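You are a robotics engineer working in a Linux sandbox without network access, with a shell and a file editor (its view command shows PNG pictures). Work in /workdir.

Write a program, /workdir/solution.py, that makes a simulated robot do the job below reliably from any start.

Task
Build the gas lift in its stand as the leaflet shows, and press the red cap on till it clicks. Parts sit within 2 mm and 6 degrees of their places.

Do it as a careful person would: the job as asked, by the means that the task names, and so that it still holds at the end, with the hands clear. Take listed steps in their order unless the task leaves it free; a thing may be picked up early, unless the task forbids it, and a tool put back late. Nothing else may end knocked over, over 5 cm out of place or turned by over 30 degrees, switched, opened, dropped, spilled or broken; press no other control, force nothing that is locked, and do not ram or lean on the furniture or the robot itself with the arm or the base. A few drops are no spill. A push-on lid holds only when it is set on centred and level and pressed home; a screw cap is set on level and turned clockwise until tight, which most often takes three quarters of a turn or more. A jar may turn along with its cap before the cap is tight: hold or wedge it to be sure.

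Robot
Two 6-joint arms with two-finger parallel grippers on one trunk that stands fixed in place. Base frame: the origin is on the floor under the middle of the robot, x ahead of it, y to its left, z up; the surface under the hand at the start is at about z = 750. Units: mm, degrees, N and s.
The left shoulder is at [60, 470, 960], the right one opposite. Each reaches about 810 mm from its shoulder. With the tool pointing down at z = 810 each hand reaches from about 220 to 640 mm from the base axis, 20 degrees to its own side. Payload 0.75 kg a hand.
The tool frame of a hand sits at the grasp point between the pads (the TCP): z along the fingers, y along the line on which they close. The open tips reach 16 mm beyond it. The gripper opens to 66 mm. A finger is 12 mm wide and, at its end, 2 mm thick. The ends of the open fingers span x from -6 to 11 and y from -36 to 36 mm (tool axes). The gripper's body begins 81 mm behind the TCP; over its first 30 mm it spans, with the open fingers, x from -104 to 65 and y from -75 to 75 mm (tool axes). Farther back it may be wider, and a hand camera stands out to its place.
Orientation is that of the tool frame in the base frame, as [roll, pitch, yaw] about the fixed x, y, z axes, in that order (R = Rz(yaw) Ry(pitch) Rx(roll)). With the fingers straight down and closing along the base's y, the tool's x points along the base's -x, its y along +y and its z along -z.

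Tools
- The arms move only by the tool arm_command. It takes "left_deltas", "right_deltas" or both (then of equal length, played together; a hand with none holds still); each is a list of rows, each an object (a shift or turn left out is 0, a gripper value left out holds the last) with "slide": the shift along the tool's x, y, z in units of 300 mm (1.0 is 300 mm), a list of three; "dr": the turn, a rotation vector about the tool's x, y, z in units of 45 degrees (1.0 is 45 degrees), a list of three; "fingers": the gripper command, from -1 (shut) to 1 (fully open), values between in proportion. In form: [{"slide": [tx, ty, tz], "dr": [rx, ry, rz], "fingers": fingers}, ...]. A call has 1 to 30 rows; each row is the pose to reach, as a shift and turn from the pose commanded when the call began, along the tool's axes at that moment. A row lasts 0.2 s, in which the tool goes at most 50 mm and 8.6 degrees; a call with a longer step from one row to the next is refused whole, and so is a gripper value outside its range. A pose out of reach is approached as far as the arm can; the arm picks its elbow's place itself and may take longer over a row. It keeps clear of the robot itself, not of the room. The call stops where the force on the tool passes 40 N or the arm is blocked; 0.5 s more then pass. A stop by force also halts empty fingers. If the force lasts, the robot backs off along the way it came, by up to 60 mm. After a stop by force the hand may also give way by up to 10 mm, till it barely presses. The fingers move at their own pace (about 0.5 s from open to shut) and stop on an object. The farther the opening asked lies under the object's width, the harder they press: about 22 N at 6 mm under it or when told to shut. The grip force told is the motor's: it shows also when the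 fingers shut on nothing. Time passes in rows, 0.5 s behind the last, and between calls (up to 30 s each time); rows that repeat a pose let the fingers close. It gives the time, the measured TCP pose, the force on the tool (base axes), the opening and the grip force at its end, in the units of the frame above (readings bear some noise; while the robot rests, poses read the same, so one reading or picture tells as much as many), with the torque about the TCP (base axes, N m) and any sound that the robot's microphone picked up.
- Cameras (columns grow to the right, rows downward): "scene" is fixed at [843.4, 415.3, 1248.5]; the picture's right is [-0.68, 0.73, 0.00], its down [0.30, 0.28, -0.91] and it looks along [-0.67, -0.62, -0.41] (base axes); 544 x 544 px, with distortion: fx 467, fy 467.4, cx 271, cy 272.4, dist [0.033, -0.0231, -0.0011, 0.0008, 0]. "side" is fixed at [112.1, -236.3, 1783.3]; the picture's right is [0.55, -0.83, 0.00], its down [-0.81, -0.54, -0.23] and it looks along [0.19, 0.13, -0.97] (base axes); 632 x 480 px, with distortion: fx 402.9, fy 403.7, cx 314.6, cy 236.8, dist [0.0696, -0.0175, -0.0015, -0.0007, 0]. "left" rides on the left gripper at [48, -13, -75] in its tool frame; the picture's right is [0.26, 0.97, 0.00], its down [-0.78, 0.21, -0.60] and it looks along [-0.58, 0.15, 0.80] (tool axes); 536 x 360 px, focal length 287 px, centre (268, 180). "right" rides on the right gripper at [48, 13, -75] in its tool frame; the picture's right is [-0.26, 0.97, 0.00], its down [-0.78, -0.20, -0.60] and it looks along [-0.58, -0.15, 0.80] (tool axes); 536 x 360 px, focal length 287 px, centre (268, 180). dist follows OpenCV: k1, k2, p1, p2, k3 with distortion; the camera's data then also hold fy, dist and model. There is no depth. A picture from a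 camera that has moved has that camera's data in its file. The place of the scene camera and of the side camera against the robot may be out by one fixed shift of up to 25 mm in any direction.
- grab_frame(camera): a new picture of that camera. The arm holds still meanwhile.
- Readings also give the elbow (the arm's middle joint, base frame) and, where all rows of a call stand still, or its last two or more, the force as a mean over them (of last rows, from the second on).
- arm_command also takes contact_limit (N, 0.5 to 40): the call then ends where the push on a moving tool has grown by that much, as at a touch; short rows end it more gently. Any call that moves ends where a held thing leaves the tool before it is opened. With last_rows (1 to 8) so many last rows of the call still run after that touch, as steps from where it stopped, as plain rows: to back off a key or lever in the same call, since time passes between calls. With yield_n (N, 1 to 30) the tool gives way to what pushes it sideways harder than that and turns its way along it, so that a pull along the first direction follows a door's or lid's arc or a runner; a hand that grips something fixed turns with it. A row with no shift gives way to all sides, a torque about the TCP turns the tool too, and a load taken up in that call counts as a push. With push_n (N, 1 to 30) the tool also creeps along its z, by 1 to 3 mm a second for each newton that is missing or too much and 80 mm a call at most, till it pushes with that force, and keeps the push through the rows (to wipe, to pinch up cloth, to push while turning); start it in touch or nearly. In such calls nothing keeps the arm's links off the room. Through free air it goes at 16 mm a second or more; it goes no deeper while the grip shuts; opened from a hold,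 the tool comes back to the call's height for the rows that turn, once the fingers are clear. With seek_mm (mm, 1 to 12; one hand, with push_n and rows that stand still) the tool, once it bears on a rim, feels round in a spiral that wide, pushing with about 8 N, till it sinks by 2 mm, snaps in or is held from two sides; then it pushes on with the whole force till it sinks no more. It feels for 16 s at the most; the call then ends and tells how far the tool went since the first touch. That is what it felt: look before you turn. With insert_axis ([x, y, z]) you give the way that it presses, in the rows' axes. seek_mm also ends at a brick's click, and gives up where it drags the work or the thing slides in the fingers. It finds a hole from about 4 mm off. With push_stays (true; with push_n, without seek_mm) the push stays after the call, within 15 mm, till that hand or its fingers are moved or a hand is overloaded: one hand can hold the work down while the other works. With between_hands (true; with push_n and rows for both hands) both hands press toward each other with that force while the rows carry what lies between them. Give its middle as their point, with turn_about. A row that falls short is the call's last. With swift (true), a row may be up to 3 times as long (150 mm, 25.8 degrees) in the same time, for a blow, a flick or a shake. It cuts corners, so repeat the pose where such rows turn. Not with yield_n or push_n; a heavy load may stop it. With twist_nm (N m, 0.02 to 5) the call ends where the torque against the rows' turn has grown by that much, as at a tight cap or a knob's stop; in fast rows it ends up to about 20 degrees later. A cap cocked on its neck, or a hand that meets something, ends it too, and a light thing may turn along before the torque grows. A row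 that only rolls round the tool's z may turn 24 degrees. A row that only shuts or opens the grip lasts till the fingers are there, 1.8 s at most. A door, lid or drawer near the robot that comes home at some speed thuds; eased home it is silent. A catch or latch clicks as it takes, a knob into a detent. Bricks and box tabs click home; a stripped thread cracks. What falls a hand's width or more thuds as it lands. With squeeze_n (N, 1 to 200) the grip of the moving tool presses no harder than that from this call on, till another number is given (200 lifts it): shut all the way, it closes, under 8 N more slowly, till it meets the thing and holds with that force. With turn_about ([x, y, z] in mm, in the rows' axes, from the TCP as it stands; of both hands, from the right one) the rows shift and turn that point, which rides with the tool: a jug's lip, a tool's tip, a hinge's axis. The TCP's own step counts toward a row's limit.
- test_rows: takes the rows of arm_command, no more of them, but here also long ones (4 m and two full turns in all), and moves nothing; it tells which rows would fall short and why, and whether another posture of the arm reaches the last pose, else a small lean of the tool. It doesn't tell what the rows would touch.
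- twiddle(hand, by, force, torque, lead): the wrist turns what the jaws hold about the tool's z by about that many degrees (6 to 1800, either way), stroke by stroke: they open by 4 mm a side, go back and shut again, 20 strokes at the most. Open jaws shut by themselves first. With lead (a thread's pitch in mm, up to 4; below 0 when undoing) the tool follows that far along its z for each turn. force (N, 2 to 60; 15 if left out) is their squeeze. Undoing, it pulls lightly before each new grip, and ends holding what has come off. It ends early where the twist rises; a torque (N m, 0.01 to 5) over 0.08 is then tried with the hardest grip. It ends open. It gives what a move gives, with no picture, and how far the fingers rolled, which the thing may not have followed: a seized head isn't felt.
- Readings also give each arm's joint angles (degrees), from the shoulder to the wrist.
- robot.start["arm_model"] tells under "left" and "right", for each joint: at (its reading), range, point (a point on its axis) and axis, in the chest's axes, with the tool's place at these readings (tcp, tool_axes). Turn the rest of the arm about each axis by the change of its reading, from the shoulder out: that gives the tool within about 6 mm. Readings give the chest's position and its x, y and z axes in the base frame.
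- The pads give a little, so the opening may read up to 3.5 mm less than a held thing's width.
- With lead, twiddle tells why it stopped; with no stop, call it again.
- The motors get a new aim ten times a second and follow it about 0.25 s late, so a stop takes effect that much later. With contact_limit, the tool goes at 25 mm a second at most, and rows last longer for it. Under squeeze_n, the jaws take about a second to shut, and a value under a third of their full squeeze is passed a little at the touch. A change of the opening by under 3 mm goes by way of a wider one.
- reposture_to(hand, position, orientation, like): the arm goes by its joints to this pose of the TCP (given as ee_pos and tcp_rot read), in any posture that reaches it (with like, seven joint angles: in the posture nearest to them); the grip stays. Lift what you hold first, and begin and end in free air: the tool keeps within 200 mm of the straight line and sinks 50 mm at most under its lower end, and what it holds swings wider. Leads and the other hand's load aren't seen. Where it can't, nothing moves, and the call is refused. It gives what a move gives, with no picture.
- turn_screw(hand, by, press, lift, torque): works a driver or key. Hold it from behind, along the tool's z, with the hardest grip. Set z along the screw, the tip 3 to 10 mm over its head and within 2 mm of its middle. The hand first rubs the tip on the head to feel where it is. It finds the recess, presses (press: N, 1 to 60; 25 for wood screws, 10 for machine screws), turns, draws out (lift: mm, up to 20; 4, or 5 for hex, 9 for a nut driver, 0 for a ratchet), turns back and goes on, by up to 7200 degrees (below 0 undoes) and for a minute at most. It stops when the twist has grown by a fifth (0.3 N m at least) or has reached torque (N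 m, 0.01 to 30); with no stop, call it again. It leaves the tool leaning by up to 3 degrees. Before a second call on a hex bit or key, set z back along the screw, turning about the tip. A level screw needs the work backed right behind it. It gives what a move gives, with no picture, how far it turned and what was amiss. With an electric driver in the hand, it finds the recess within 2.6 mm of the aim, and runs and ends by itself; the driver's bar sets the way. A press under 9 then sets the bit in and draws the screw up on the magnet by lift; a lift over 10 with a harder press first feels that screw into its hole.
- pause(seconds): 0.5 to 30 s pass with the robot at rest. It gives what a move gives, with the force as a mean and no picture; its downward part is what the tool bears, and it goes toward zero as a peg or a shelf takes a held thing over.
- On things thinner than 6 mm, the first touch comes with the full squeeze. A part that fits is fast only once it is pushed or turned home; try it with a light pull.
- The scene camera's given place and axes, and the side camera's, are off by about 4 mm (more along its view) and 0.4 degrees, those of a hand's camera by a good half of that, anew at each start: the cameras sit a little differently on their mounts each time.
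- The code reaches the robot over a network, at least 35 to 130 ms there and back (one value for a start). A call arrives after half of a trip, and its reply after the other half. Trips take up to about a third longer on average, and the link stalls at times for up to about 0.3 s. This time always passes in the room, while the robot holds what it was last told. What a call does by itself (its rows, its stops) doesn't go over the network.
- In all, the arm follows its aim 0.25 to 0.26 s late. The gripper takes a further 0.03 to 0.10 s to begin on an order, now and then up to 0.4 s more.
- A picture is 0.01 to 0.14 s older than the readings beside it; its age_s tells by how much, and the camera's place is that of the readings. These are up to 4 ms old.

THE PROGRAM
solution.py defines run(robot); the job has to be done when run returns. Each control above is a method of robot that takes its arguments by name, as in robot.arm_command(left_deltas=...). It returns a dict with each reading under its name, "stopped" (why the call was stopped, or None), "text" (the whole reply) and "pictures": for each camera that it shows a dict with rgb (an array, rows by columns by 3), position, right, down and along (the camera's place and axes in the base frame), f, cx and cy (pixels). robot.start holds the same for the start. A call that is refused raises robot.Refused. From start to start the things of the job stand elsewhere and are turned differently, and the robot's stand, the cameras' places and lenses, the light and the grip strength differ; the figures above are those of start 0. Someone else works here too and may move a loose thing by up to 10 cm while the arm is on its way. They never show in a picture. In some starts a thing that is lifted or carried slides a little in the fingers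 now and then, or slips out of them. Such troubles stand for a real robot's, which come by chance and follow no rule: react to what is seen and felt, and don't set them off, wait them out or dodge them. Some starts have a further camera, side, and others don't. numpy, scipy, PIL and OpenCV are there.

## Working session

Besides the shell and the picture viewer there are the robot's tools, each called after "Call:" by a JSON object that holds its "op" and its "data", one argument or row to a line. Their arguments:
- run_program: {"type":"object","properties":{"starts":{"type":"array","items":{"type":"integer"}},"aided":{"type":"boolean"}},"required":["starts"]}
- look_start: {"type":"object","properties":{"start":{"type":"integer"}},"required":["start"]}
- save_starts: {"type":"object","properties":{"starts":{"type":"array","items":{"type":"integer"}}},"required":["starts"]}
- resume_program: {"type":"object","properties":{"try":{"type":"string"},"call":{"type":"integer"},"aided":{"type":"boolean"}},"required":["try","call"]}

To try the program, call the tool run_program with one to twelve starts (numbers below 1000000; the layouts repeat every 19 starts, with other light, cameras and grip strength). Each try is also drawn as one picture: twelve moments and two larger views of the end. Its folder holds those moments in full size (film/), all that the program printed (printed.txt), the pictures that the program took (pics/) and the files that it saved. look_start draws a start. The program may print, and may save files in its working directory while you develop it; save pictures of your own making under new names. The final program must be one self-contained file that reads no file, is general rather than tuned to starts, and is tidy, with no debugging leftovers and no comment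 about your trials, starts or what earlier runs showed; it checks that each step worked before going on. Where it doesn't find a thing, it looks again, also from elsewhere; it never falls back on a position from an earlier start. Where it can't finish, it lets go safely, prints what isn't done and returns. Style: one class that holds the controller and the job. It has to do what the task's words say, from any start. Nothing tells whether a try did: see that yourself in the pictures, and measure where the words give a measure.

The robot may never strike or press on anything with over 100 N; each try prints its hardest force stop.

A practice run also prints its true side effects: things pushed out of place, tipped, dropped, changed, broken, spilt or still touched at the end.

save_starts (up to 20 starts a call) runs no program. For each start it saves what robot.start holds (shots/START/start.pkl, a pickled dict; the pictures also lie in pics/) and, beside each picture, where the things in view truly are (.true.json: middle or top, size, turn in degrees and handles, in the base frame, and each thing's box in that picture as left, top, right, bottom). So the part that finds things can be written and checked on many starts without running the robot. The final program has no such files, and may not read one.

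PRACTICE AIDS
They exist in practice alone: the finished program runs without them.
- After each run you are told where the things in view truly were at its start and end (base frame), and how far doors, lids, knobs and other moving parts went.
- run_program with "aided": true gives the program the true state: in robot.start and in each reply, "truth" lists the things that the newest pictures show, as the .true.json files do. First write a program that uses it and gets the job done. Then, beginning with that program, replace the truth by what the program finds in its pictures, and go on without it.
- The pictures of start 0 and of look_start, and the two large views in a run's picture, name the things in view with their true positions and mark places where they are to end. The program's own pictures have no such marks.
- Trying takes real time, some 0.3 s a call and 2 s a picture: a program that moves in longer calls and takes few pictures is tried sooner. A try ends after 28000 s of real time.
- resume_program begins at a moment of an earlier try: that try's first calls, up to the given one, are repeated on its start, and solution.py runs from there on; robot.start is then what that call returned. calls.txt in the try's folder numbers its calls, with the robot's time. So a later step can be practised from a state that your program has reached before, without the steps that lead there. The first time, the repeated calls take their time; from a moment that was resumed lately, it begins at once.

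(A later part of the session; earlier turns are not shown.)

```bash
cd /workdir && wc -l src/*.py && cat src/a_head.py src/b_motion.py
```

```text
  375 src/a_head.py
  318 src/b_motion.py
  244 src/c_vision.py
  249 src/d_parts.py
  103 src/e_plan.py
  342 src/f_job.py
 1631 total
"""Build the gas lift in its stand and press the red cap on.

The arms' readings are off by degrees, so each arm is calibrated on the spot: its hand camera
follows the edges of the stand and of the parts board, and a Kalman filter learns the arm's
errors from them. Parts are found by matching their outlines to the pictures, on the table and
again in the fingers. A planner picks hand and grasp, and sets a part down on the way where it
has to be turned upright or passed to the other hand. Units: mm, degrees, N.
"""
import contextlib
import itertools
from types import SimpleNamespace

import cv2
import numpy as np
from scipy.spatial.transform import Rotation

inv, norm = np.linalg.inv, np.linalg.norm

# The robot.
HANDS = ("left", "right")
SIDE = {"left": 1.0, "right": -1.0}
UPPER_ARM, ELBOW_BEND, FOREARM, HAND_LENGTH = 305.85, 11.227, 300.0, 199.7
JOINT_MIN = np.array([-110.0, -60.0, 31.0, -120.0, 18.0, -165.0])
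JOINT_MAX = np.array([110.0, 64.0, 160.0, 120.0, 118.0, 165.0])
JOINT_RESERVE = np.array([9.0, 4.0, 8.0, 20.0, 6.0, 10.0])  # beyond the planned range, for corrections
COMFORT = np.array([10.0, 10.0, 25.0, 40.0, 20.0, 20.0])  # nearer to a limit, a posture is strained
PARKED = np.array([0.0, -15.0, 90.0, 0.0, 95.0, 0.0])
FRICTION = np.array([0.2, 0.6, 0.45, 0.15, 0.15, 0.35])  # degrees a joint trails its command
SAG = np.array([0.0, 0.135, 0.15, 0.4, 0.4, 0.0])  # degrees a joint gives per N m
OPEN = 66.0
FINGER_ROOM, TIGHT_ROOM = 13.0, 7.0  # how much wider than a part the fingers open for it
FINGERTIP = np.array([3.2, 0.0, 16.2])  # midway between the tips, in the tool frame
# Sections of a finger from its tip back: z, x from, x to, inner and outer y beyond the opening.
FINGER = np.array([[16.26, -1.65, 8.09, 0.0, 2.06], [-44.0, -23.43, 20.16, 6.05, 28.57],
                   [-58.0, -29.0, 32.0, 7.0, 36.0], [-72.0, -30.0, 24.0, 7.0, 40.0]])

# The filter's state: per arm the errors below (with their spread), then the landmarks' places.
ARM_SPREAD = np.concatenate([
    [1.5, 1.5, 1.5, 3.0, 3.0, 3.0], [0.25] * 12, [0.0, 0.06, 0.1, 0.3, 0.3, 0.0],
    [6.0, 6.0, 8.0, 0.8, 0.8, 0.1], [1.0] * 5,
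    [1.0, 1.0, 1.0, 0.25, 0.25, 0.25], [2.0, 2.0, 3.0, 0.25, 0.25, 0.25]])
ZERO, SINE, COSINE, FLEX = slice(0, 6), slice(6, 12), slice(12, 18), slice(18, 24)
FOOT, LENGTHS, LOCAL, MOUNT = slice(24, 30), slice(30, 35), slice(35, 41), slice(41, 47)
STATE = {"left": np.arange(47), "right": np.arange(47, 94),
         "board": np.arange(94, 97), "stand": np.arange(97, 100)}

# The things. Round ones are stacks of (radius, bottom, top); bores are (radius, height, facing).
TABLE, PLATE = 750.0, 762.0
LANDMARKS = {"board": ("wood", (80.0, 135.0)), "stand": ("blue", (65.0, 65.0))}
BOSS_RADIUS, BOSS_BORE, BOSS_HEIGHT = 25.0, 14.35, 30.0
SOCKET = (40.0, 90.0)
PEGS = ((-45.0, 35.0), (-45.0, -30.0), (-45.0, -95.0))
PEG_SEAT = 8.0
TABLE_EDGE = 150.0  # the table reaches at least this far before the middle of the board
SEAT_FRONT = (122.0, 156.0)  # the chair seat begins between these distances behind it
BOARD_POSTS = ([(*SOCKET, 22.0, 20.0), (40.0, 0.0, 14.0, 11.0), (40.0, -90.0, 4.0, 10.0),
                (-45.0, 100.0, 6.0, 11.0)] + [(*peg, 8.0, 8.0) for peg in PEGS]
               + [(*peg, 4.0, 16.0) for peg in PEGS])  # x, y, radius, height
# hold: height of the grasp and how far the tips reach past it; pitch: the hand's steepest, best
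# and steepest lean at the stand; drop: from how high over its seat the part is let slide home.
SHAPES = {
    "cylinder": dict(colour=None, mass=0.3, hold=(98, 10), pitch=(-40, 0, 10), drop=0, bevel=1.5,
                     squeeze=200, steps=[(14, 0, 110), (6, 110, 150), (4, 150, 177)], bores=[]),
    "buffer": dict(colour="orange", mass=0, hold=(10, 6), pitch=(-50, 10, 50), drop=0, bevel=0.3,
                   squeeze=18, steps=[(13, 0, 16)], bores=[(6.35, 16, 1), (6.35, 0, -1)]),
    "washer": dict(colour=None, mass=0, hold=(1, 4.5), pitch=(-50, 10, 50), drop=8, bevel=0.25,
                   squeeze=200, steps=[(13, 0, 2)], bores=[(4.45, 2, 1), (4.45, 0, -1)]),
    "cage": dict(colour=None, mass=0, hold=(2.5, 5.5), pitch=(-50, 10, 50), drop=8, bevel=0.15,
                 squeeze=200, steps=[(13, 0.9, 4.1)], bores=[(4.45, 4.1, 1), (4.45, 0.9, -1)]),
    "tube": dict(colour="dark", mass=0.2, hold=(96, 10), pitch=(-30, -5, 20), drop=0, bevel=0.3,
                 squeeze=200, steps=[(25, 0, 126)], bores=[(4.8, 126, 1), (18, 0, -1)]),
    "cap": dict(colour="red", mass=0, hold=(11, 6), pitch=(-30, 0, 30), drop=5, bevel=0,
                squeeze=16, steps=[(11, 0, 17)], bores=[(4.5, 0, -1)]),
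}
ROD_TIP, BALLS, BALL_CIRCLE = 183.0, 8, 9.3
# Where a part is tried when it is held up: mm toward the hand's camera, and sideways.
FEELING = ((0, 0), (0, 0), (-2.5, 0), (2.5, 0), (0, 2), (0, -2), (-5, 0), (5, 0), (-2.5, 2.5), (2.5, -2.5),
           (-2.5, -2.5), (2.5, 2.5), (-7.5, 0), (7.5, 0))
ATTEMPTS = 14  # for each part
# The leaflet's steps: name, shape and the height of the part's underside over the stand's plate.
LEAFLET = (("gas cylinder", "cylinder", 4.0), ("rubber buffer", "buffer", 114.0),
           ("lower washer", "washer", 154.0), ("ball cage", "cage", 156.0),
           ("upper washer", "washer", 161.0), ("outer tube", "tube", 42.0),
           ("red cap", "cap", 168.0))


def shift(x=0.0, y=0.0, z=0.0):
    """A translation as a 4 x 4 pose; like all pose helpers it also works on arrays."""
    offset = np.stack(np.broadcast_arrays(x, y, z), -1)
    pose = np.broadcast_to(np.eye(4), offset.shape[:-1] + (4, 4)).copy()
    pose[..., :3, 3] = offset
    return pose


def at(point):
    return shift(*np.moveaxis(np.asarray(point, float), -1, 0))


def turn(axis, degrees):
    angle = np.radians(degrees)
    i, j = {"x": (1, 2), "y": (2, 0), "z": (0, 1)}[axis]
    pose = np.broadcast_to(np.eye(4), np.shape(angle) + (4, 4)).copy()
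    pose[..., i, i] = pose[..., j, j] = np.cos(angle)
    pose[..., j, i], pose[..., i, j] = np.sin(angle), -np.sin(angle)
    return pose


def nudge(step):
    """The pose of a shift and a rotation vector, given as six numbers."""
    pose = at(step[..., :3])
    pose[..., :3, :3] = Rotation.from_rotvec(step[..., 3:], degrees=True).as_matrix()
    return pose


def rotation_vector(pose):
    return Rotation.from_matrix(pose[..., :3, :3]).as_rotvec(degrees=True)


def carried(pose, points):
    """Points (rows) of a frame, expressed in that frame's parent."""
    return points @ np.swapaxes(pose[..., :3, :3], -1, -2) + pose[..., None, :3, 3]


def tilt_of(pose):
    return np.degrees(np.arccos(np.clip(pose[..., 2, 2], -1, 1)))


def grid(*ranges):
    """Every combination of the values, as one flat array per range."""
    return [axis.ravel() for axis in np.meshgrid(*ranges, indexing="ij")]


def arm_frames(hand, joints, lengths=np.zeros(5), foot=np.eye(4)):
    """Poses of shoulder, elbow, wrist and tool."""
    q, extra = np.moveaxis(joints, -1, 0), np.moveaxis(lengths, -1, 0)
    shoulder = shift(60, 470 * SIDE[hand], 960) @ foot @ turn("z", q[0])
    elbow = (shoulder @ turn("y", q[1] + ELBOW_BEND) @ shift(z=UPPER_ARM + extra[0])
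             @ turn("y", q[2] - ELBOW_BEND - 90))
    wrist = elbow @ shift(FOREARM + extra[1]) @ turn("x", q[3])
    tool = (wrist @ turn("y", q[4] + 90) @ turn("z", q[5])
            @ shift(extra[2], extra[3], HAND_LENGTH + extra[4]))
    return shoulder, elbow, wrist, tool


def gravity_torques(hand, joints, load=0.0):
    """Rough torque (N m) that the links and a held load (kg) put on each joint."""
    shoulder, elbow, wrist, tool = arm_frames(hand, joints)
    masses = ((elbow, 1.0), (wrist, 0.95), (tool, 0.36 + load))
    torques = np.zeros(np.shape(joints))
    for joint, frame, axis, first in ((1, shoulder, 1, 0), (2, elbow, 1, 1), (3, wrist, 0, 2),
                                      (4, wrist, 1, 2)):
        lever = sum(kg * (body[..., :2, 3] - frame[..., :2, 3]) for body, kg in masses[first:])
        torques[..., joint] = 0.00981 * (lever[..., 0] * frame[..., 1, axis]
                                         - lever[..., 1] * frame[..., 0, axis])
    return torques


def joint_errors(hand, joints, errors, load=0.0):
    angle = np.radians(joints)
    return (errors[..., ZERO] + errors[..., SINE] * np.sin(angle) + errors[..., COSINE]
            * np.cos(angle) + errors[..., FLEX] * gravity_torques(hand, joints, load))


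def true_frames(hand, joints, errors, load=0.0):
    """Where the links truly are at these readings, given the arm's errors."""
    true_joints = joints + joint_errors(hand, joints, errors, load)
    *links, tool = arm_frames(hand, true_joints, errors[..., LENGTHS], nudge(errors[..., FOOT]))
    return (*links, tool @ nudge(errors[..., LOCAL]))


def solve_joints(hand, tool, errors, load=0.0):
    """The readings at which the tool truly has this pose, and whether the arm can take them."""
    extra = errors[LENGTHS]
    upper, fore = UPPER_ARM + extra[0], FOREARM + extra[1]
    wrist = (inv(shift(60, 470 * SIDE[hand], 960) @ nudge(errors[FOOT])) @ tool
             @ inv(at(extra[2:] + (0, 0, HAND_LENGTH)) @ nudge(errors[LOCAL])))
    x, y, z = np.moveaxis(wrist[..., :3, 3], -1, 0)
    span = np.clip(norm(wrist[..., :3, 3], axis=-1), 20, upper + fore - 0.01)
    heading, rise = np.degrees(np.arctan2(y, x)), np.degrees(np.arctan2(z, np.hypot(x, y)))
    lean = 90 - ELBOW_BEND - rise - np.degrees(
        np.arccos((upper ** 2 + span ** 2 - fore ** 2) / (2 * upper * span)))
    dip = np.degrees(np.arccos((fore ** 2 + span ** 2 - upper ** 2) / (2 * fore * span))) - rise
    rest = turn("y", -dip) @ turn("z", -heading) @ wrist @ turn("y", -90)
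    true_joints = np.stack([
        heading, lean, dip + 90 - lean,
        np.degrees(np.arctan2(rest[..., 1, 0], -rest[..., 2, 0])),
        np.degrees(np.arccos(np.clip(rest[..., 0, 0], -1, 1))),
        np.degrees(np.arctan2(rest[..., 0, 1], rest[..., 0, 2]))], -1)
    joints = true_joints - joint_errors(hand, true_joints - errors[ZERO], errors, load)
    return joints, np.all((joints > JOINT_MIN) & (joints < JOINT_MAX), -1)


def within_reserve(joints):
    return np.all((joints > JOINT_MIN - JOINT_RESERVE) & (joints < JOINT_MAX + JOINT_RESERVE))


def joint_line(hand, start, end, millimetres, degrees):
    """Postures on a line up to end, so close that the tool's steps stay within the limits."""
    for count in itertools.count(2):
        path = np.linspace(start, end, count)
        tools = arm_frames(hand, path)[3]
        steps = inv(tools[:-1]) @ tools[1:]
        if (norm(steps[:, :3, 3], axis=1).max() < millimetres and np.abs(path[1] - start).max() < 14
                and norm(rotation_vector(steps), axis=1).max() < degrees):
            return list(path[1:])


def camera_mount(hand, errors):
    """Pose of a hand's camera (x right, y down, z along) in its tool frame."""
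    right = np.array([0.2562 * SIDE[hand], 0.9666, 0.0])
    along = np.array([-0.5767, 0.15286 * SIDE[hand], 0.80253])
    mount = shift(48.0, -12.7 * SIDE[hand], -75.0)
    mount[:3, :3] = np.column_stack([right, np.cross(along, right), along])
    return mount @ nudge(errors[..., MOUNT])


def box(pose, half_sizes, name="room"):
    return SimpleNamespace(inverse=inv(pose), half=np.array(half_sizes, float), name=name)


def drum(pose, radius, bottom, top, name):
    return box(pose @ shift(z=(bottom + top) / 2), (radius, (top - bottom) / 2), name)


def distance_to(solids, points):
    """Distance from each point to the nearest box or drum; negative inside."""
    flat = points.reshape(-1, 3).T
    nearest = np.full(flat.shape[1], np.inf)
    for solid in solids:
        local = solid.inverse[:3, :3] @ flat + solid.inverse[:3, 3:]
        if len(solid.half) == 2:
            local = np.stack([np.sqrt(local[0] ** 2 + local[1] ** 2), local[2]])
        beyond = np.abs(local) - solid.half[:, None]
        outside = np.sqrt((np.maximum(beyond, 0) ** 2).sum(0))
        nearest = np.minimum(nearest, outside + np.minimum(beyond.max(0), 0))
    return nearest.reshape(points.shape[:-1])


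def hidden_by(solids, eye, points):
    """Whether the line from the eye to each point runs through a box or drum, not just along its skin."""
    hidden = np.zeros(len(points), bool)
    for solid in solids:
        start, half = carried(solid.inverse, eye[None]), solid.half - 0.4
        ray = carried(solid.inverse, points) - start + 1e-9
        middle, leeway = -start / ray, half[[0, -2, -1]] / np.abs(ray)
        if len(half) == 2:
            length = norm(ray[:, :2], axis=1, keepdims=True)
            middle[:, :2] = -ray[:, :2] @ start[:, :2].T / length ** 2
            inside = half[0] ** 2 - ((start + middle * ray)[:, :2] ** 2).sum(1, keepdims=True)
            leeway[:, :2] = np.sqrt(np.maximum(inside, 0)) / length
        hidden |= (middle - leeway).max(1, initial=0) < (middle + leeway).min(1, initial=0.99)
    return hidden


def finger_corners(sections, opening, side):
    return np.array([(x, side * (opening / 2 + y), z)
                     for z, *rest in sections for x in rest[:2] for y in rest[2:]])


def hand_balls(hand, opening):
    """Balls (x, y, z, radius) that fill out the fingers, the gripper, its camera and the wrist."""
    balls = [(x, y, -96, 21) for x in (-12, 12) for y in (-58, -29, 0, 29, 58)]
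    balls += [(55, -13 * SIDE[hand], -84, 16), (-60, 0, -135, 28), (-90, 0, -122, 28),
              (0, 0, -135, 40), (0, 0, -170, 40)]
    for z in (15, 8, 0, -10, -22, -36, -52, -68):
        back, front, inner, outer = (np.interp(-z, -FINGER[:, 0], row) for row in FINGER.T[1:])
        radius = (outer - inner) / 2
        balls += [(x, side * (opening / 2 + inner + radius), z, radius) for side in (-1, 1)
                  for x in np.linspace(back + 0.7 * radius, front - 0.7 * radius, 3)]
    return np.array(balls)


def part_balls(part):
    """Balls that fill out a part: along its axis where it is long, round its ends elsewhere."""
    balls = []
    for radius, bottom, top in part.steps:
        balls += [(0, 0, z, radius) for z in np.arange(bottom + radius, top - radius, 12)]
        balls += [((radius - 1) * np.cos(angle), (radius - 1) * np.sin(angle), z, 1)
                  for angle in np.arange(8) * np.pi / 4 for z in {bottom + 1, top - 1}]
    return np.array(balls)


def colour_masks(rgb):
    red, green, blue = cv2.split(cv2.GaussianBlur(rgb, (0, 0), 1.0) + 4)
    high, low = np.maximum.reduce([red, green, blue]), np.minimum.reduce([red, green, blue])
    warmth = (green - blue) / np.maximum(red - blue, 1)
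    vivid = (red > 40) & (blue < 0.6 * red) & (green < 0.7 * red)
    burnt_out = (red > 245) & (blue < 0.85 * red)
    reddish = (red > 25) & (blue < 0.85 * red) & (warmth < 0.42) & (warmth > -0.25)
    surely_red = reddish & (vivid & (warmth < 0.17) | burnt_out & (warmth < 0.26) & (blue > 130))
< truncated lines 299-428 >
...self.reply[hand + "_force"])[2]

    def held(self, hand):
        return next((part for part in self.parts if part.carrier == hand), None)

    def load(self, hand):
        return self.held(hand).mass if self.held(hand) else 0.0

    def tool(self, hand):
        """Where the tool truly is."""
        return true_frames(hand, self.joints[hand], self.errors(hand), self.load(hand))[3]

    def reach(self, hand, tool):
        return solve_joints(hand, tool, self.errors(hand), self.load(hand))

    def drive(self, hand, commands, opening=None, **options):
        """Send joint commands as rows; gives the reason if the robot stopped on the way."""
        path = [self.command[hand]]
        for command in commands:
            path += joint_line(hand, path[-1], command, 48, 8.5)
        grip = {} if opening is None else {"fingers": 2 * min(opening, OPEN) / OPEN - 1}
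        for first in range(1, len(path), 30):
            piece = np.array(path[first:first + 30])
            steps = inv(arm_frames(hand, self.command[hand])[3]) @ arm_frames(hand, piece)[3]
            rows = [{"slide": (step[:3, 3] / 300).tolist(),
                     "dr": (rotation_vector(step) / 45).tolist(), **grip} for step in steps]
            self.read(self.robot.arm_command(**{hand + "_deltas": rows}, **options))
            self.command[hand] = piece[-1]
            if self.reply["stopped"] or "push_n" in options:
                self.command[hand] = self.wanted[hand] = self.joints[hand]
                self.adrift.add(hand)
                break
        part = self.held(hand)
        if part and self.opening(hand) < 2 * part.steps[-1][0] - 5:
            self.lose(part)
            part.misfits += 1
            raise Trouble(f"the {part.name} slipped out of the fingers")
        return self.reply["stopped"]

    def stay(self, hand, opening=None, rows=3, **options):
        return self.drive(hand, [self.command[hand]] * rows, opening, **options)

    def anchor_command(self, hand):
        """In free air, make the robot's commanded pose the one that rows are reckoned from."""
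        tool = arm_frames(hand, self.command[hand])[3]
        angles = Rotation.from_matrix(tool[:3, :3]).as_euler("xyz", degrees=True)
        try:
            self.read(self.robot.reposture_to(hand=hand, position=tool[:3, 3].tolist(),
                                              orientation=angles.tolist(),
                                              like=list(self.reply[hand + "_joint angles"])))
            self.adrift.discard(hand)
        except self.robot.Refused:
            pass

    def follow(self, hand, path, opening=None, push=0.0, **options):
        """Take the joints along a path, allowing for their sag and friction; push (N) is downward."""
        commands = []
        for joints in [*path, path[-1]]:
            self.lean[hand] = np.clip(self.lean[hand] + (joints - self.wanted[hand]) / 0.15, -1, 1)
            self.wanted[hand] = joints
            commands.append(joints + self.trim[hand] + FRICTION * self.lean[hand]
                            - SAG * gravity_torques(hand, joints, self.load(hand) - push / 9.81))
        return self.drive(hand, commands, opening, **options)

    def tool_line(self, hand, start, end, pace):
        """Joint angles that take the tool straight from one pose to another."""
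        step = np.concatenate([(end - start)[:3, 3], rotation_vector(end @ inv(start))])
        shares = np.linspace(0, 1, int(norm(step) / pace) + 2)[1:, None]
        centre = at(start[:3, 3])
        path, _ = self.reach(hand, centre @ nudge(shares * step) @ inv(centre) @ start)
        if not within_reserve(path):
            raise Trouble(f"the {hand} arm can't reach far enough")
        return list(path)

    def aim(self, hand):
        """Where the tool was last meant to be."""
        return true_frames(hand, self.wanted[hand], self.errors(hand), self.load(hand))[3]

    def steer(self, hand, tool, pace=10, opening=None, **options):
        return self.follow(hand, self.tool_line(hand, self.aim(hand), tool, pace), opening, **options)

    def settle(self, hand, tool, tolerance):
        """Come down to a pose again and again till the tool is there; False if something is in the way."""
        above = at(12 * self.way_out(tool)) @ tool
        for gain in (0.9, 0.6, 0.5, 0.4, 0.4, 0):
            down = np.array(self.tool_line(hand, above, tool, 3))
            swing = np.where(down[0] - down[-1] > -0.1, 0.4, -0.4) * (np.abs(down[0] - down[-1]) < 0.4)
            down += np.linspace(1, 0, len(down))[:, None] * swing
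            there = self.tool_line(hand, self.aim(hand), above, 15)
            stopped = self.follow(hand, [*there, down[0], *down])
            off = (self.tool(hand) - tool)[:3, 3]
            if stopped or self.bearing(hand) > 9 and off[2] > 1.5:
                return False
            if norm(off * (1, 1, 0.4)) < tolerance:
                break
            self.trim[hand] = np.clip(self.trim[hand] + gain * (self.wanted[hand] - self.joints[hand]), -2, 2)
        return True

    def sink(self, hand, tool, start, end):
        """Lower the hand over a pose in short steps; gives the height where it is held up, if it is."""
        forces = [self.bearing(hand)]
        for height in np.linspace(start, end, int((start - end) / 4) + 2)[1:]:
            stopped = self.steer(hand, at(height * self.way_out(tool)) @ tool, 4)
            forces.append(self.bearing(hand))
            reached = (self.tool(hand) - tool)[:3, 3] @ self.way_out(tool)
            if stopped or forces[-1] - np.median(forces[-7:-1]) > 3 or reached - height > 7:
                return reached
        return None

    def ease(self, hand):
        """Take the push off a hand that bears on something."""
        lag = (self.tool(hand) - self.aim(hand))[2, 3]
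        self.steer(hand, shift(z=np.clip(lag, 0, self.bearing(hand))) @ self.aim(hand))

    def withdraw(self, hand, distance):
        """Draw the hand up out of its work, as far as the arm allows."""
        aim = self.aim(hand)
        lifts = np.linspace(0, distance, int(distance / 10) + 2)[:, None] * self.way_out(aim)
        path = self.reach(hand, at(lifts) @ aim)[0]
        self.follow(hand, [path[0], *itertools.takewhile(within_reserve, path[1:])])

    def travel(self, hand, goal, opening=None):
        """Go through free air to these joint angles."""
        stops, path = self.route(hand, self.joints[hand], goal, opening), []
        for start, end in zip(stops, stops[1:]):
            leg = joint_line(hand, start, end, *((25, 6) if self.held(hand) else (40, 8)))
            path += [(start + leg[0]) / 2, *leg[:-1], ([start, *leg][-2] + 2 * end) / 3, end]
        self.trim[hand] = np.zeros(6)
        if self.follow(hand, path, opening):
            raise Trouble(f"the {hand} arm was stopped on its way: {self.reply['stopped']}")
        if hand in self.adrift or np.abs(self.joints[hand] - goal).max() > 3:
            self.anchor_command(hand)

    def park(self, hand):
        if np.abs(self.joints[hand] - PARKED).max() > 5:
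            self.travel(hand, PARKED)

    # ---------------------------------------------------------------- the room and ways through it

    def pose_of(self, part):
        return self.frame_of(part.carrier) @ part.local

    def middle_of(self, part):
        return (self.pose_of(part) @ shift(z=part.height / 2))[:3, 3]

    def frame_of(self, carrier):
        if carrier in HANDS:
            return self.tool(carrier)
        return self.landmark(carrier) if carrier in LANDMARKS else np.eye(4)

    def carrier_at(self, pose):
        """The plate that a part at this pose rests on, or else the table."""
        under = [name for name in self.found
                 if np.all(np.abs((inv(self.landmark(name)) @ pose)[:2, 3]) < LANDMARKS[name][1])]
        return under[0] if under else "table"

    def note(self, part, pose, carrier=None):
        part.carrier = carrier or self.carrier_at(pose)
        part.local = inv(self.frame_of(part.carrier)) @ pose

    def lose(self, part):
        """Forget a part's pose, all but where to look for it first."""
        part.last_place, part.carrier = self.middle_of(part), None

    def holders(self, part):
        """Poses on the board of the vacant pegs for a disc, or of the socket for the cylinder."""
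        spots = [(*peg, PEG_SEAT) for peg in PEGS] * (part.height < 10) + [(*SOCKET, 0)] * (part.kind == "cylinder")
        taken = [inv(self.landmark("board")) @ self.pose_of(other)
                 for other in self.parts if other.carrier not in (None, *HANDS)]
        return [at(spot) for spot in spots if all(norm(pose[:3, 3] - spot) > 29 for pose in taken)]

    def solids(self, held=False, without=()):
        """Boxes and drums for everything that is, or may be, in the way."""
        solids = [box(shift(400, 0, TABLE - 50), (900, 900, 50), "table"),
                  box(shift(0, 0, TABLE), (172, 900, 82), "platform"), drum(shift(0, 0, 0), 60, 0, 2000, "room")]
        solids += [drum(shift(60, 470 * side), 90, 0, 990, "room") for side in (-1, 1)]
        if "board" in self.found:
            board = self.landmark("board")
            solids.append(box(board @ shift(z=-6), (*LANDMARKS["board"][1], 6), "board"))
            solids += [drum(board @ shift(x, y), radius, 0, top, "post" if radius < 10 else "stub")
                       for x, y, radius, top in BOARD_POSTS]
        if self.bench is not None:  # behind the parts: the seat, the leaflet on it, the mechanism
            solids += [box(self.bench @ shift(self.seat_front + 300, 220), (300, 260, 70), "verge"),
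                       box(self.bench @ shift(SEAT_FRONT[1] + 310, 240), (300, 240, 70)),
                       box(self.bench @ shift(205, 175, 70) @ turn("y", 30) @ shift(100, 0, 155), (100, 240, 160)),
                       box(self.bench @ shift(570, -300, 0), (300, 300, 500))]
        elif not held:
            solids.append(box(shift(860, 0, TABLE), (300, 900, 360)))
        if "stand" in self.found:
            stand = self.landmark("stand")
            solids += [box(stand @ shift(z=-6), (*LANDMARKS["stand"][1], 6), "stand"),
                       drum(stand, BOSS_RADIUS, 0, BOSS_HEIGHT, "boss")]
        for part in self.parts:
            if part.carrier and (held or part.carrier not in HANDS):
                solids += [drum(self.pose_of(part), *step, part.name) for step in part.steps]
        unseen = len(self.found) < 2 or any(part.height > 100 and not part.carrier for part in self.parts)
        if unseen and not held:
            solids.append(box(shift(0, 0, 0), (2000, 2000, TABLE + 200)))
        return [solid for solid in solids if solid.name not in without]

    def clearance(self, hand, joints, solids, opening=OPEN, part=None):
        """Least distance of forearm, hand and a held part from the solids, for each posture."""
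        _, elbow, wrist, tool = true_frames(hand, joints, self.errors(hand))
        balls = hand_balls(hand, opening)
        shares = np.linspace(0, 1, 6)[:, None]
        centres = [carried(tool, balls[:, :3]),
                   elbow[..., None, :3, 3] * shares + wrist[..., None, :3, 3] * (1 - shares)]
        radii = [balls[:, 3], np.full(6, 40)]
        if part:
            balls = part_balls(part)
            centres.append(carried(tool @ part.local, balls[:, :3]))
            radii.append(balls[:, 3])
        return (distance_to(solids, np.concatenate(centres, -2)) - np.concatenate(radii)).min(-1)

    def route(self, hand, start, goal, opening):
        """Postures from start to goal between which the arm can swing without a touch."""
        solids, burden = self.solids(), (opening or self.opening(hand), self.held(hand))
        ends = np.array([start, goal])
        room = self.clearance(hand, ends, solids, *burden)
        tools = true_frames(hand, ends, self.errors(hand))[3]

        def is_free(one, other):
            path = np.linspace(one, other, int(np.abs(other - one) @ (0.7, 0.7, 0.5, 0.25, 0.25, 0.1)) + 2)
            places = true_frames(hand, path, self.errors(hand))[3][:, None, :3, 3]
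            needed = (room - 1.5 + 0.15 * norm(places - tools[:, :3, 3], axis=-1)).min(1)
            return np.all(self.clearance(hand, path, solids, *burden) > np.minimum(needed, 25))

        if is_free(start, goal):
            return [start, goal]
        for attempt in range(150):
            spread = min(3.0 * attempt, 90)
            offsets = self.random.uniform((-spread, -spread, 20), (spread / 2, spread, 60 + 2.5 * spread), (2, 3))
            vias, valid = self.reach(hand, at(offsets) @ tools)
            vias[~valid] = ends[~valid] - self.random.uniform(0, 30, (1, 1)) * (0, 1, 0, 0, 0, 0)
            stops = [start, *vias, goal]
            if attempt % 3 == 2:
                stops.insert(2, np.where((1, 0, 0, 1, 1, 1), vias.mean(0), PARKED))
            if all(is_free(*leg) for leg in zip(stops, stops[1:])):
                return stops
        raise Trouble(f"there is no free way for the {hand} arm")

    def viewpoints(self, hand, target, distance):
        """Postures in free air from which the hand's camera sees a point from about that far."""
        heading, tilt, roll, far = self.random.uniform(
            (-180, 0, -180, 0.85 * distance), (180, 60, 180, 1.25 * distance), (1500, 4)).T
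        tools = turn("z", heading) @ turn("y", 180 - tilt) @ turn("z", roll)
        mount = camera_mount(hand, self.errors(hand))
        sight = (tools @ mount)[:, :3, :3] @ (0, -0.15, 0.99)
        eyes = target - far[:, None] * sight
        tools[:, :3, 3] = eyes - tools[:, :3, :3] @ mount[:3, 3]
        joints, valid = self.reach(hand, tools)
        valid &= (sight[:, 2] < -0.55) & (joints[:, 4] > 25) & (np.abs(joints[:, 3]) < 70)
        joints, eyes = joints[valid], eyes[valid]
        rays = target + np.linspace(35 / distance, 1, 20)[:, None, None] * (eyes - target)
        good = ((self.clearance(hand, joints, self.solids()) > 30)
                & (distance_to(self.solids(held=True), rays).min(0) > 5))
        return joints[good], eyes[good]

    def look_at(self, hand, target, distance, side=(0, 0, 0)):
        """Picture a point from a posture unlike the hand's last ones, if possible from one side."""
        for farther in (1, 1.4, 2):
            joints, eyes = self.viewpoints(hand, np.array(target, float), farther * distance)
            if len(joints):
                break
        else:
            return None
        earlier = [view.joints for view in self.views if view.hand == hand][-8:] + [self.joints[hand]]
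        apart = norm((joints[:, None] - earlier) * (2, 2, 2, 1, 1, 0.7), axis=-1)
        facing = (eyes - target) @ side / norm(eyes - target, axis=1)
        merit = np.minimum(apart.min(1), 80) - 0.3 * apart[:, -1] + 400 * facing
        self.park(HANDS[hand == "left"])
        self.travel(hand, joints[merit.argmax()], None if self.held(hand) else OPEN)
        return self.look(hand)
```

```bash
cd /workdir && cat src/d_parts.py
```

```text
    # ---------------------------------------------------------------- finding parts

    def edge_scores(self, view, pixels, normals, slack):
        """How clear an edge with that normal lies within slack pixels of each pixel (up to 1)."""
        if slack not in view.edge_maps:
            if not view.edge_maps:
                view.edge_maps[0] = directed_edges(view.rgb)
            disc = cv2.getStructuringElement(cv2.MORPH_ELLIPSE, (2 * slack + 1,) * 2)
            layers = [cv2.GaussianBlur(cv2.dilate(layer, disc), (0, 0), 0.5 * slack)
                      for layer in view.edge_maps[0]]
            layers = [layer - 0.6 * cv2.blur(layer, (10 * slack + 11,) * 2) for layer in layers]
            view.edge_maps[slack] = np.array(layers).astype(np.int8)
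        direction = np.round(np.arctan2(normals[..., 1], normals[..., 0]) * 8 / np.pi).astype(int) % 8
        return view.edge_maps[slack][(direction, *self.cells(view, pixels))] / 100

    def match(self, part, views, poses, slack, solids=None):
        """How well poses of a part fit the views, to within slack mm, and how much of it shows."""
        merit, shown = np.zeros(len(poses)), np.zeros(len(poses))
        middle = np.array([[0, 0, part.height / 2]])
        for view in views:
            local = inv(view.camera) @ poses
            centres = carried(local, middle)[:, 0]
            near = np.flatnonzero((centres[:, 2] > 40) & np.all(
                np.abs(centres[:, :2]) < view.centre / view.focal * centres[:, 2:] + middle[0, 2], 1))
            if not len(near):
                continue
            local = local[near]
            points, tangents, weights = round_outline(part, inv(local)[:, :3, 3], 14 if slack > 2 else 28)
            pixels, normals = self.project(view, local, points, tangents)
            cells = self.cells(view, pixels)
            weights *= self.in_sight(view, carried(poses[near], points), solids) if solids else view.free[cells]
            scale = np.log2(slack * view.focal / np.median(centres[near, 2]))
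            fit = self.edge_scores(view, pixels, normals, 2 ** int(np.clip(scale + 0.3, 0, 4)))
            if part.colour and not part.carrier:
                inner = self.cells(view, self.pixels(view, carried(local, 0.78 * points + 0.22 * middle)))
                outer = norm(points[..., :2], axis=-1) > 0.9 * part.radius
                fit = np.where(view.colours[part.colour][inner] | ~view.free[inner] | ~outer, fit, -0.3)
            if part.kind == "cylinder" and not part.carrier:  # lying, it has faint flanks but gleams along its middle
                core, flank = (view.rgb[self.cells(view, self.pixels(view, carried(local, points * (share, share, 1))))]
                               for share in (0.2, 0.85))
                gleam = np.clip(np.log((core.min(-1) + 9) / (flank.min(-1) + 9)), -0.3, 0.3)
                fit += gleam * (np.abs(poses[near, 2, 2:3]) < 0.7)
            merit[near] += (weights * fit).mean(1)
            shown[near] += weights.mean(1)
        return merit, shown

    def best_guess(self, part, views, place, guesses, spread, coarse):
        """Home in from guesses good to coarse mm; place turns their rows of numbers into poses."""
        def rank(rows, slack):
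            merit, shown = self.match(part, views, place(*rows.reshape(-1, len(spread)).T), slack)
            return (merit / (shown + 0.3 * np.sqrt(len(views)))).reshape(rows.shape[:-1])

        scores = np.concatenate([rank(rows, coarse) for rows in np.array_split(guesses, len(guesses) // 2000 + 1)])
        for keep, slack in zip((120, 50, 20, 10, 6), np.geomspace(coarse, 0.6, 6)[1:]):
            guesses = guesses[np.argsort(-scores)[:keep]]
            jitter = self.random.normal(size=(len(guesses), 30, len(spread))) * spread * slack
            jitter[:, 0] = 0
            tried = guesses[:, None] + jitter
            scores = rank(tried, slack)
            guesses, scores = tried[np.arange(len(tried)), scores.argmax(1)], scores.max(1)
        return place(*guesses[scores.argmax()])

    def fit_outline(self, part, views, pose, spread, axes=np.eye(4)):
        """Fit a part's outline to sharp edges; spread is how far it may shift and turn on the axes."""
        frame = axes.copy()
        frame[:3, 3] = (pose @ shift(z=part.height / 2))[:3, 3]
        solids, spread = self.solids(held=True, without=[part.name]), np.array(spread, float)
        step, probes = np.zeros(6), np.vstack([np.zeros(6), 0.01 * np.eye(6)])
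        for reach in (8, 5, 4, 3, 3):
            poses = frame @ nudge(step + probes) @ inv(frame) @ pose
            rows = []
            for view in views:
                local = inv(view.camera) @ poses
                points, tangents, weights = round_outline(part, inv(local[0])[:3, 3], 48)
                weights *= self.in_sight(view, carried(poses[0], points), solids)
                pixels, normals = self.project(view, local[0], points, tangents)
                slopes = 100 * ((self.pixels(view, carried(local[1:], points)) - pixels) * normals).sum(-1)
                gaps, clear = self.sharp_edges(view, pixels, normals, reach)
                rows.append(np.column_stack([slopes.T, gaps, 0.5 * weights * clear]))
            *slopes, misfit, clear = np.concatenate(rows).T
            slopes = np.array(slopes)
            wanted = misfit + step @ slopes
            for width in (reach, 0.5 * reach, 0.35 * reach):
                weighted = slopes * clear / (1 + (misfit / width) ** 2) ** 2
                step = np.linalg.solve(weighted @ slopes.T + np.diag(spread ** -2), weighted @ wanted)
                misfit = wanted - step @ slopes
        return frame @ nudge(step) @ inv(frame) @ pose

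    def likeness(self, part, views, pose):
        """The share of a part's outline at this pose that the views bear out."""
        merit, shown = self.match(part, views, pose[None], 1, self.solids(held=True, without=[part.name]))
        return merit[0] / (shown[0] + 0.05)

    def sunk(self, part, poses):
        """How deep a part at these poses lies in the table or a plate; negative where it floats."""
        rims = carried(poses, np.array([(radius * np.cos(angle), radius * np.sin(angle), z)
                                        for radius, *ends in part.steps[::2] for z in ends
                                        for angle in np.arange(12) * np.pi / 6]))
        plates = [solid for solid in self.solids() if solid.name in LANDMARKS]
        raised = distance_to(plates, rims * (1, 1, 0) + (0, 0, PLATE - 1)) < 0
        return (np.where(raised, PLATE, TABLE) - rims[..., 2]).max(-1)

    def resting(self, part, x, y, heading, tilt):
        """Poses of a part with its middle over x, y, let down onto the table or a plate."""
        poses = shift(x, y) @ turn("z", heading) @ turn("y", tilt) @ shift(z=-part.height / 2)
        return shift(z=self.sunk(part, poses)) @ poses

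    def search(self, part, views, near, within, decoys=()):
        """Look for a loose part within some distance of a point, and note it if it is there."""
        x, y = grid(np.arange(165, 640, 10.0), np.arange(-540, 540, 10.0))
        spots = np.column_stack([x, y, np.full(len(x), TABLE + 6 + min(part.radius, part.height / 2))])
        allowed = ["table", "post", "verge", *LANDMARKS] + ["stub"] * (part.kind == "tube")
        others = self.solids(held=True, without=allowed) + [drum(at(spot), 12, -20, 30, "decoy") for spot in decoys]
        spots = spots[(distance_to(others, spots) > part.radius - 12) & (norm((spots - near)[:, :2], axis=1) < within)]
        votes, counts = np.zeros(len(spots)), np.zeros(len(spots))
        for view in views:
            cells = self.cells(view, self.pixels(view, carried(inv(view.camera), spots)))
            coloured = view.colours.get(part.colour, view.free).astype(np.uint8)
            votes += view.free[cells] * cv2.dilate(coloured, np.ones((15, 15), np.uint8))[cells]
            counts += view.free[cells]
        spots = spots[votes > 0.5 * counts]
        if not len(spots):
            return

        def on_edge(poses):
            return (part.height < 10) & (np.abs(poses[..., 2, 2]) < 0.35)

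        def place(propped, *numbers):
            poses = shift(z=np.abs(propped)) @ self.resting(part, *numbers)
            taken = distance_to(others, (poses @ shift(z=part.height / 2 + 5))[..., :3, 3]) < 4
            return shift(z=1e4 * (taken | on_edge(poses))) @ poses

        families = [([0], [0], 0)]
        if part.height > 10:
            families.append((np.arange(0, 360 if part.kind == "cylinder" else 180, 15), [90], 0.6))
        if part.height < 30:
            families.append((np.arange(0, 360, 30), [20, 40, 65], 2.5))
        found = [(self.likeness(part, views, pose) + 0.05, pose)
                 for pose in (self.landmark("board") @ holder for holder in self.holders(part))]
        for headings, tilts, leeway in families:
            spot, heading, tilt = grid(range(len(spots)), headings, tilts)
            pose = self.best_guess(part, views, place, np.column_stack([0 * spot, spots[spot, :2], heading, tilt]),
                                   (leeway * (part.height > 100), 0.7, 0.7, 50 / max(part.height, 20), leeway), 6)
            spread = (3, 3, leeway, 8, 8, 8) if leeway else (3, 3, 0.03, 0.01, 0.01, 8)
            pose = self.right_way_round(part, views, self.fit_outline(part, views, pose, spread))
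            found.append((self.likeness(part, views, pose) - 0.02 * leeway - on_edge(pose), pose))
        likeness, pose = max(found, key=lambda entry: entry[0])
        if likeness > 0.33:
            self.note(part, shift(z=np.clip(self.sunk(part, pose), 0, 4)) @ pose)

    def right_way_round(self, part, views, pose):
        """The pose or its reverse, told by the rod, by the end that looks hollow, or else by the lower end."""
        both = np.array([pose, pose @ shift(z=sum(part.steps[0][1:])) @ turn("x", 180)])
        if part.kind == "cylinder":
            return both[self.match(part, views, both, 2)[0].argmax() if tilt_of(pose) > 45 else 0]
        hollow = 0.03 * both[:, 2, 2]
        if part.kind in ("tube", "cap"):
            ring = turn("z", np.arange(0, 360, 20))[:, :3, 0] * part.radius
            solids = self.solids(held=True, without=[part.name])
            for view, end in itertools.product(views, range(2)):
                eye = (inv(both[end]) @ view.camera)[:3, 3]
                rings = [carried(both[end], share * ring) for share in (0.28, 0.8)]
                if eye[2] < -0.2 * norm(eye) and self.in_sight(view, rings[0], solids).all():
                    inner, outer = (np.percentile(view.rgb[self.cells(view, self.pixels(
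                        view, carried(inv(view.camera), points)))].sum(1), 30) + 9 for points in rings)
                    hollow[end] += (np.clip(np.log(outer / inner), 0, 0.3) - 0.12) * -eye[2] / norm(eye)
        return both[hollow.argmax()]

    def ripple(self, part, view, pose):
        """How clearly a flat part's top face shows the ring of balls that marks the cage; nan if unseen."""
        angle, radius = grid(np.arange(96) * np.pi / 48, BALL_CIRCLE + np.array([-1.2, 0, 1.2]))
        ring = carried(pose, np.column_stack(
            [radius * np.cos(angle), radius * np.sin(angle), 0 * angle + part.steps[0][2]]))
        seen = self.in_sight(view, ring, self.solids(held=True, without=[part.name]))
        shade = np.log(view.rgb[self.cells(view, self.pixels(view, carried(inv(view.camera), ring)))].sum(1) + 9)
        sectors = shade.reshape(BALLS, -1, 3)[seen.reshape(BALLS, -1).all(1)]
        if len(sectors) < 4 or np.median(sectors) > np.log(765):
            return np.nan
        return np.median(sectors - sectors.mean(1, keepdims=True), 0).std()

    def look_closer(self, part):
        """Picture a part from three sides to be sure that it is there, and how it lies."""
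        pose, middle, views = self.pose_of(part), self.middle_of(part), []
        for bearing in np.degrees(np.arctan2(pose[1, 2], pose[0, 2])) + (0, 180, 90):
            side = turn("z", bearing)[:3, 0] + (0, 0, 0.5)
            views.append(self.look_at(self.hand_for(middle), middle, 130 + 0.7 * part.height, side))
        if any(views):
            part.carrier = None
            self.search(part, [view for view in views if view], middle, max(20, 0.7 * part.height))

    def hand_for(self, point):
        """The empty hand that is nearest to a point."""
        return max((hand for hand in HANDS if not self.held(hand)), key=lambda hand: SIDE[hand] * point[1])

    def confirm(self, part, view):
        """Correct a resting part's place by a close view, or note that it or a tall part has gone."""
        for other in self.parts:
            if other.height > 100 and other is not part and other.carrier in ("table", "board"):
                solids = self.solids(without=[other.name])
                merit, shown = self.match(other, [view], self.pose_of(other)[None], 2, solids)
                if shown[0] > 0.3 and merit[0] < 0.25 * shown[0]:
                    self.lose(other)
                    raise Trouble(f"the {other.name} isn't where it was")
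        lean = 0.01 if tilt_of(part.local) < 3 else 1.5
        shifted = self.best_guess(part, [view], lambda x, y: shift(x, y) @ self.pose_of(part),
                                  np.column_stack(grid(range(-6, 7, 2), range(-6, 7, 2))), (0.6, 0.6), 2)
        pose, shifted = (self.fit_outline(part, [view], guess, (2, 2, 0.15, lean, lean, 2))
                         for guess in (self.pose_of(part), shifted))
        if self.likeness(part, [view], shifted) > max(self.likeness(part, [view], pose) + 0.12, 0.45):
            pose = shifted
        likeness = self.likeness(part, [view], pose)
        if likeness < 0.25:
            self.lose(part)
            part.misfits += 1
            raise Trouble(f"the {part.name} isn't where it was")
        if part.height < 30 and not part.fitted and likeness < 0.52 - 0.07 * part.misfits:
            part.misfits += 1
            self.withdraw(view.hand, 60)
            self.look_closer(part)
            raise Trouble(f"the {part.name} doesn't lie as it seemed to")
        self.note(part, pose)
        ripple = self.ripple(part, view, pose)
        if part.kind == "cage" and ripple < 0.025 or part.kind == "washer" and ripple > 0.07:
            for other in self.parts:
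                if other.height < 10 and other.kind != part.kind and not other.fitted and part.swaps < 2:
                    part.swaps += 1
                    part.carrier, part.local, other.carrier, other.local = (
                        other.carrier, other.local, part.carrier, part.local)
                    raise Trouble(f"what was taken for the {part.name} is the {other.name}")

    def check_grip(self, part):
        """See how a part sits in the fingers now: much as it did, or slid and swung."""
        view, size = self.look(part.carrier), max(part.height, 40)
        down = -self.way_out(view.tool)

        def place(across, lower, swing):
            slide = np.stack([across, lower], -1) @ (np.cross(view.tool[:3, 1], down), down)
            return at(slide) @ view.tool @ shift(z=12) @ turn("y", swing) @ shift(z=-12) @ part.local

        guesses = grid(np.arange(-12, 13, 3), np.arange(-12, 0.45 * size, 3), np.arange(-90, 91, 400 / size))
        slid = self.best_guess(part, [view], place, np.column_stack(guesses), (0.6, 0.6, 120 / size), 1 + size / 50)
        same, slid = (self.fit_outline(part, [view], pose, (2, 0.7, 2, 1.5, 3, 1.5), view.tool)
                      for pose in (place(0, 0, 0), slid))
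        gain = self.likeness(part, [view], slid) - self.likeness(part, [view], same)
        needed = (0.14 if part.height < 10 else 0.06) + tilt_of(inv(same) @ slid) / 800
        ends = carried(inv(view.tool) @ slid, np.array([[0, 0, 0], [0, 0, part.height]]))
        part.local = inv(view.tool) @ (slid if gain > needed and ends[:, 2].min() < FINGERTIP[2] + 1 else same)
        return view
```

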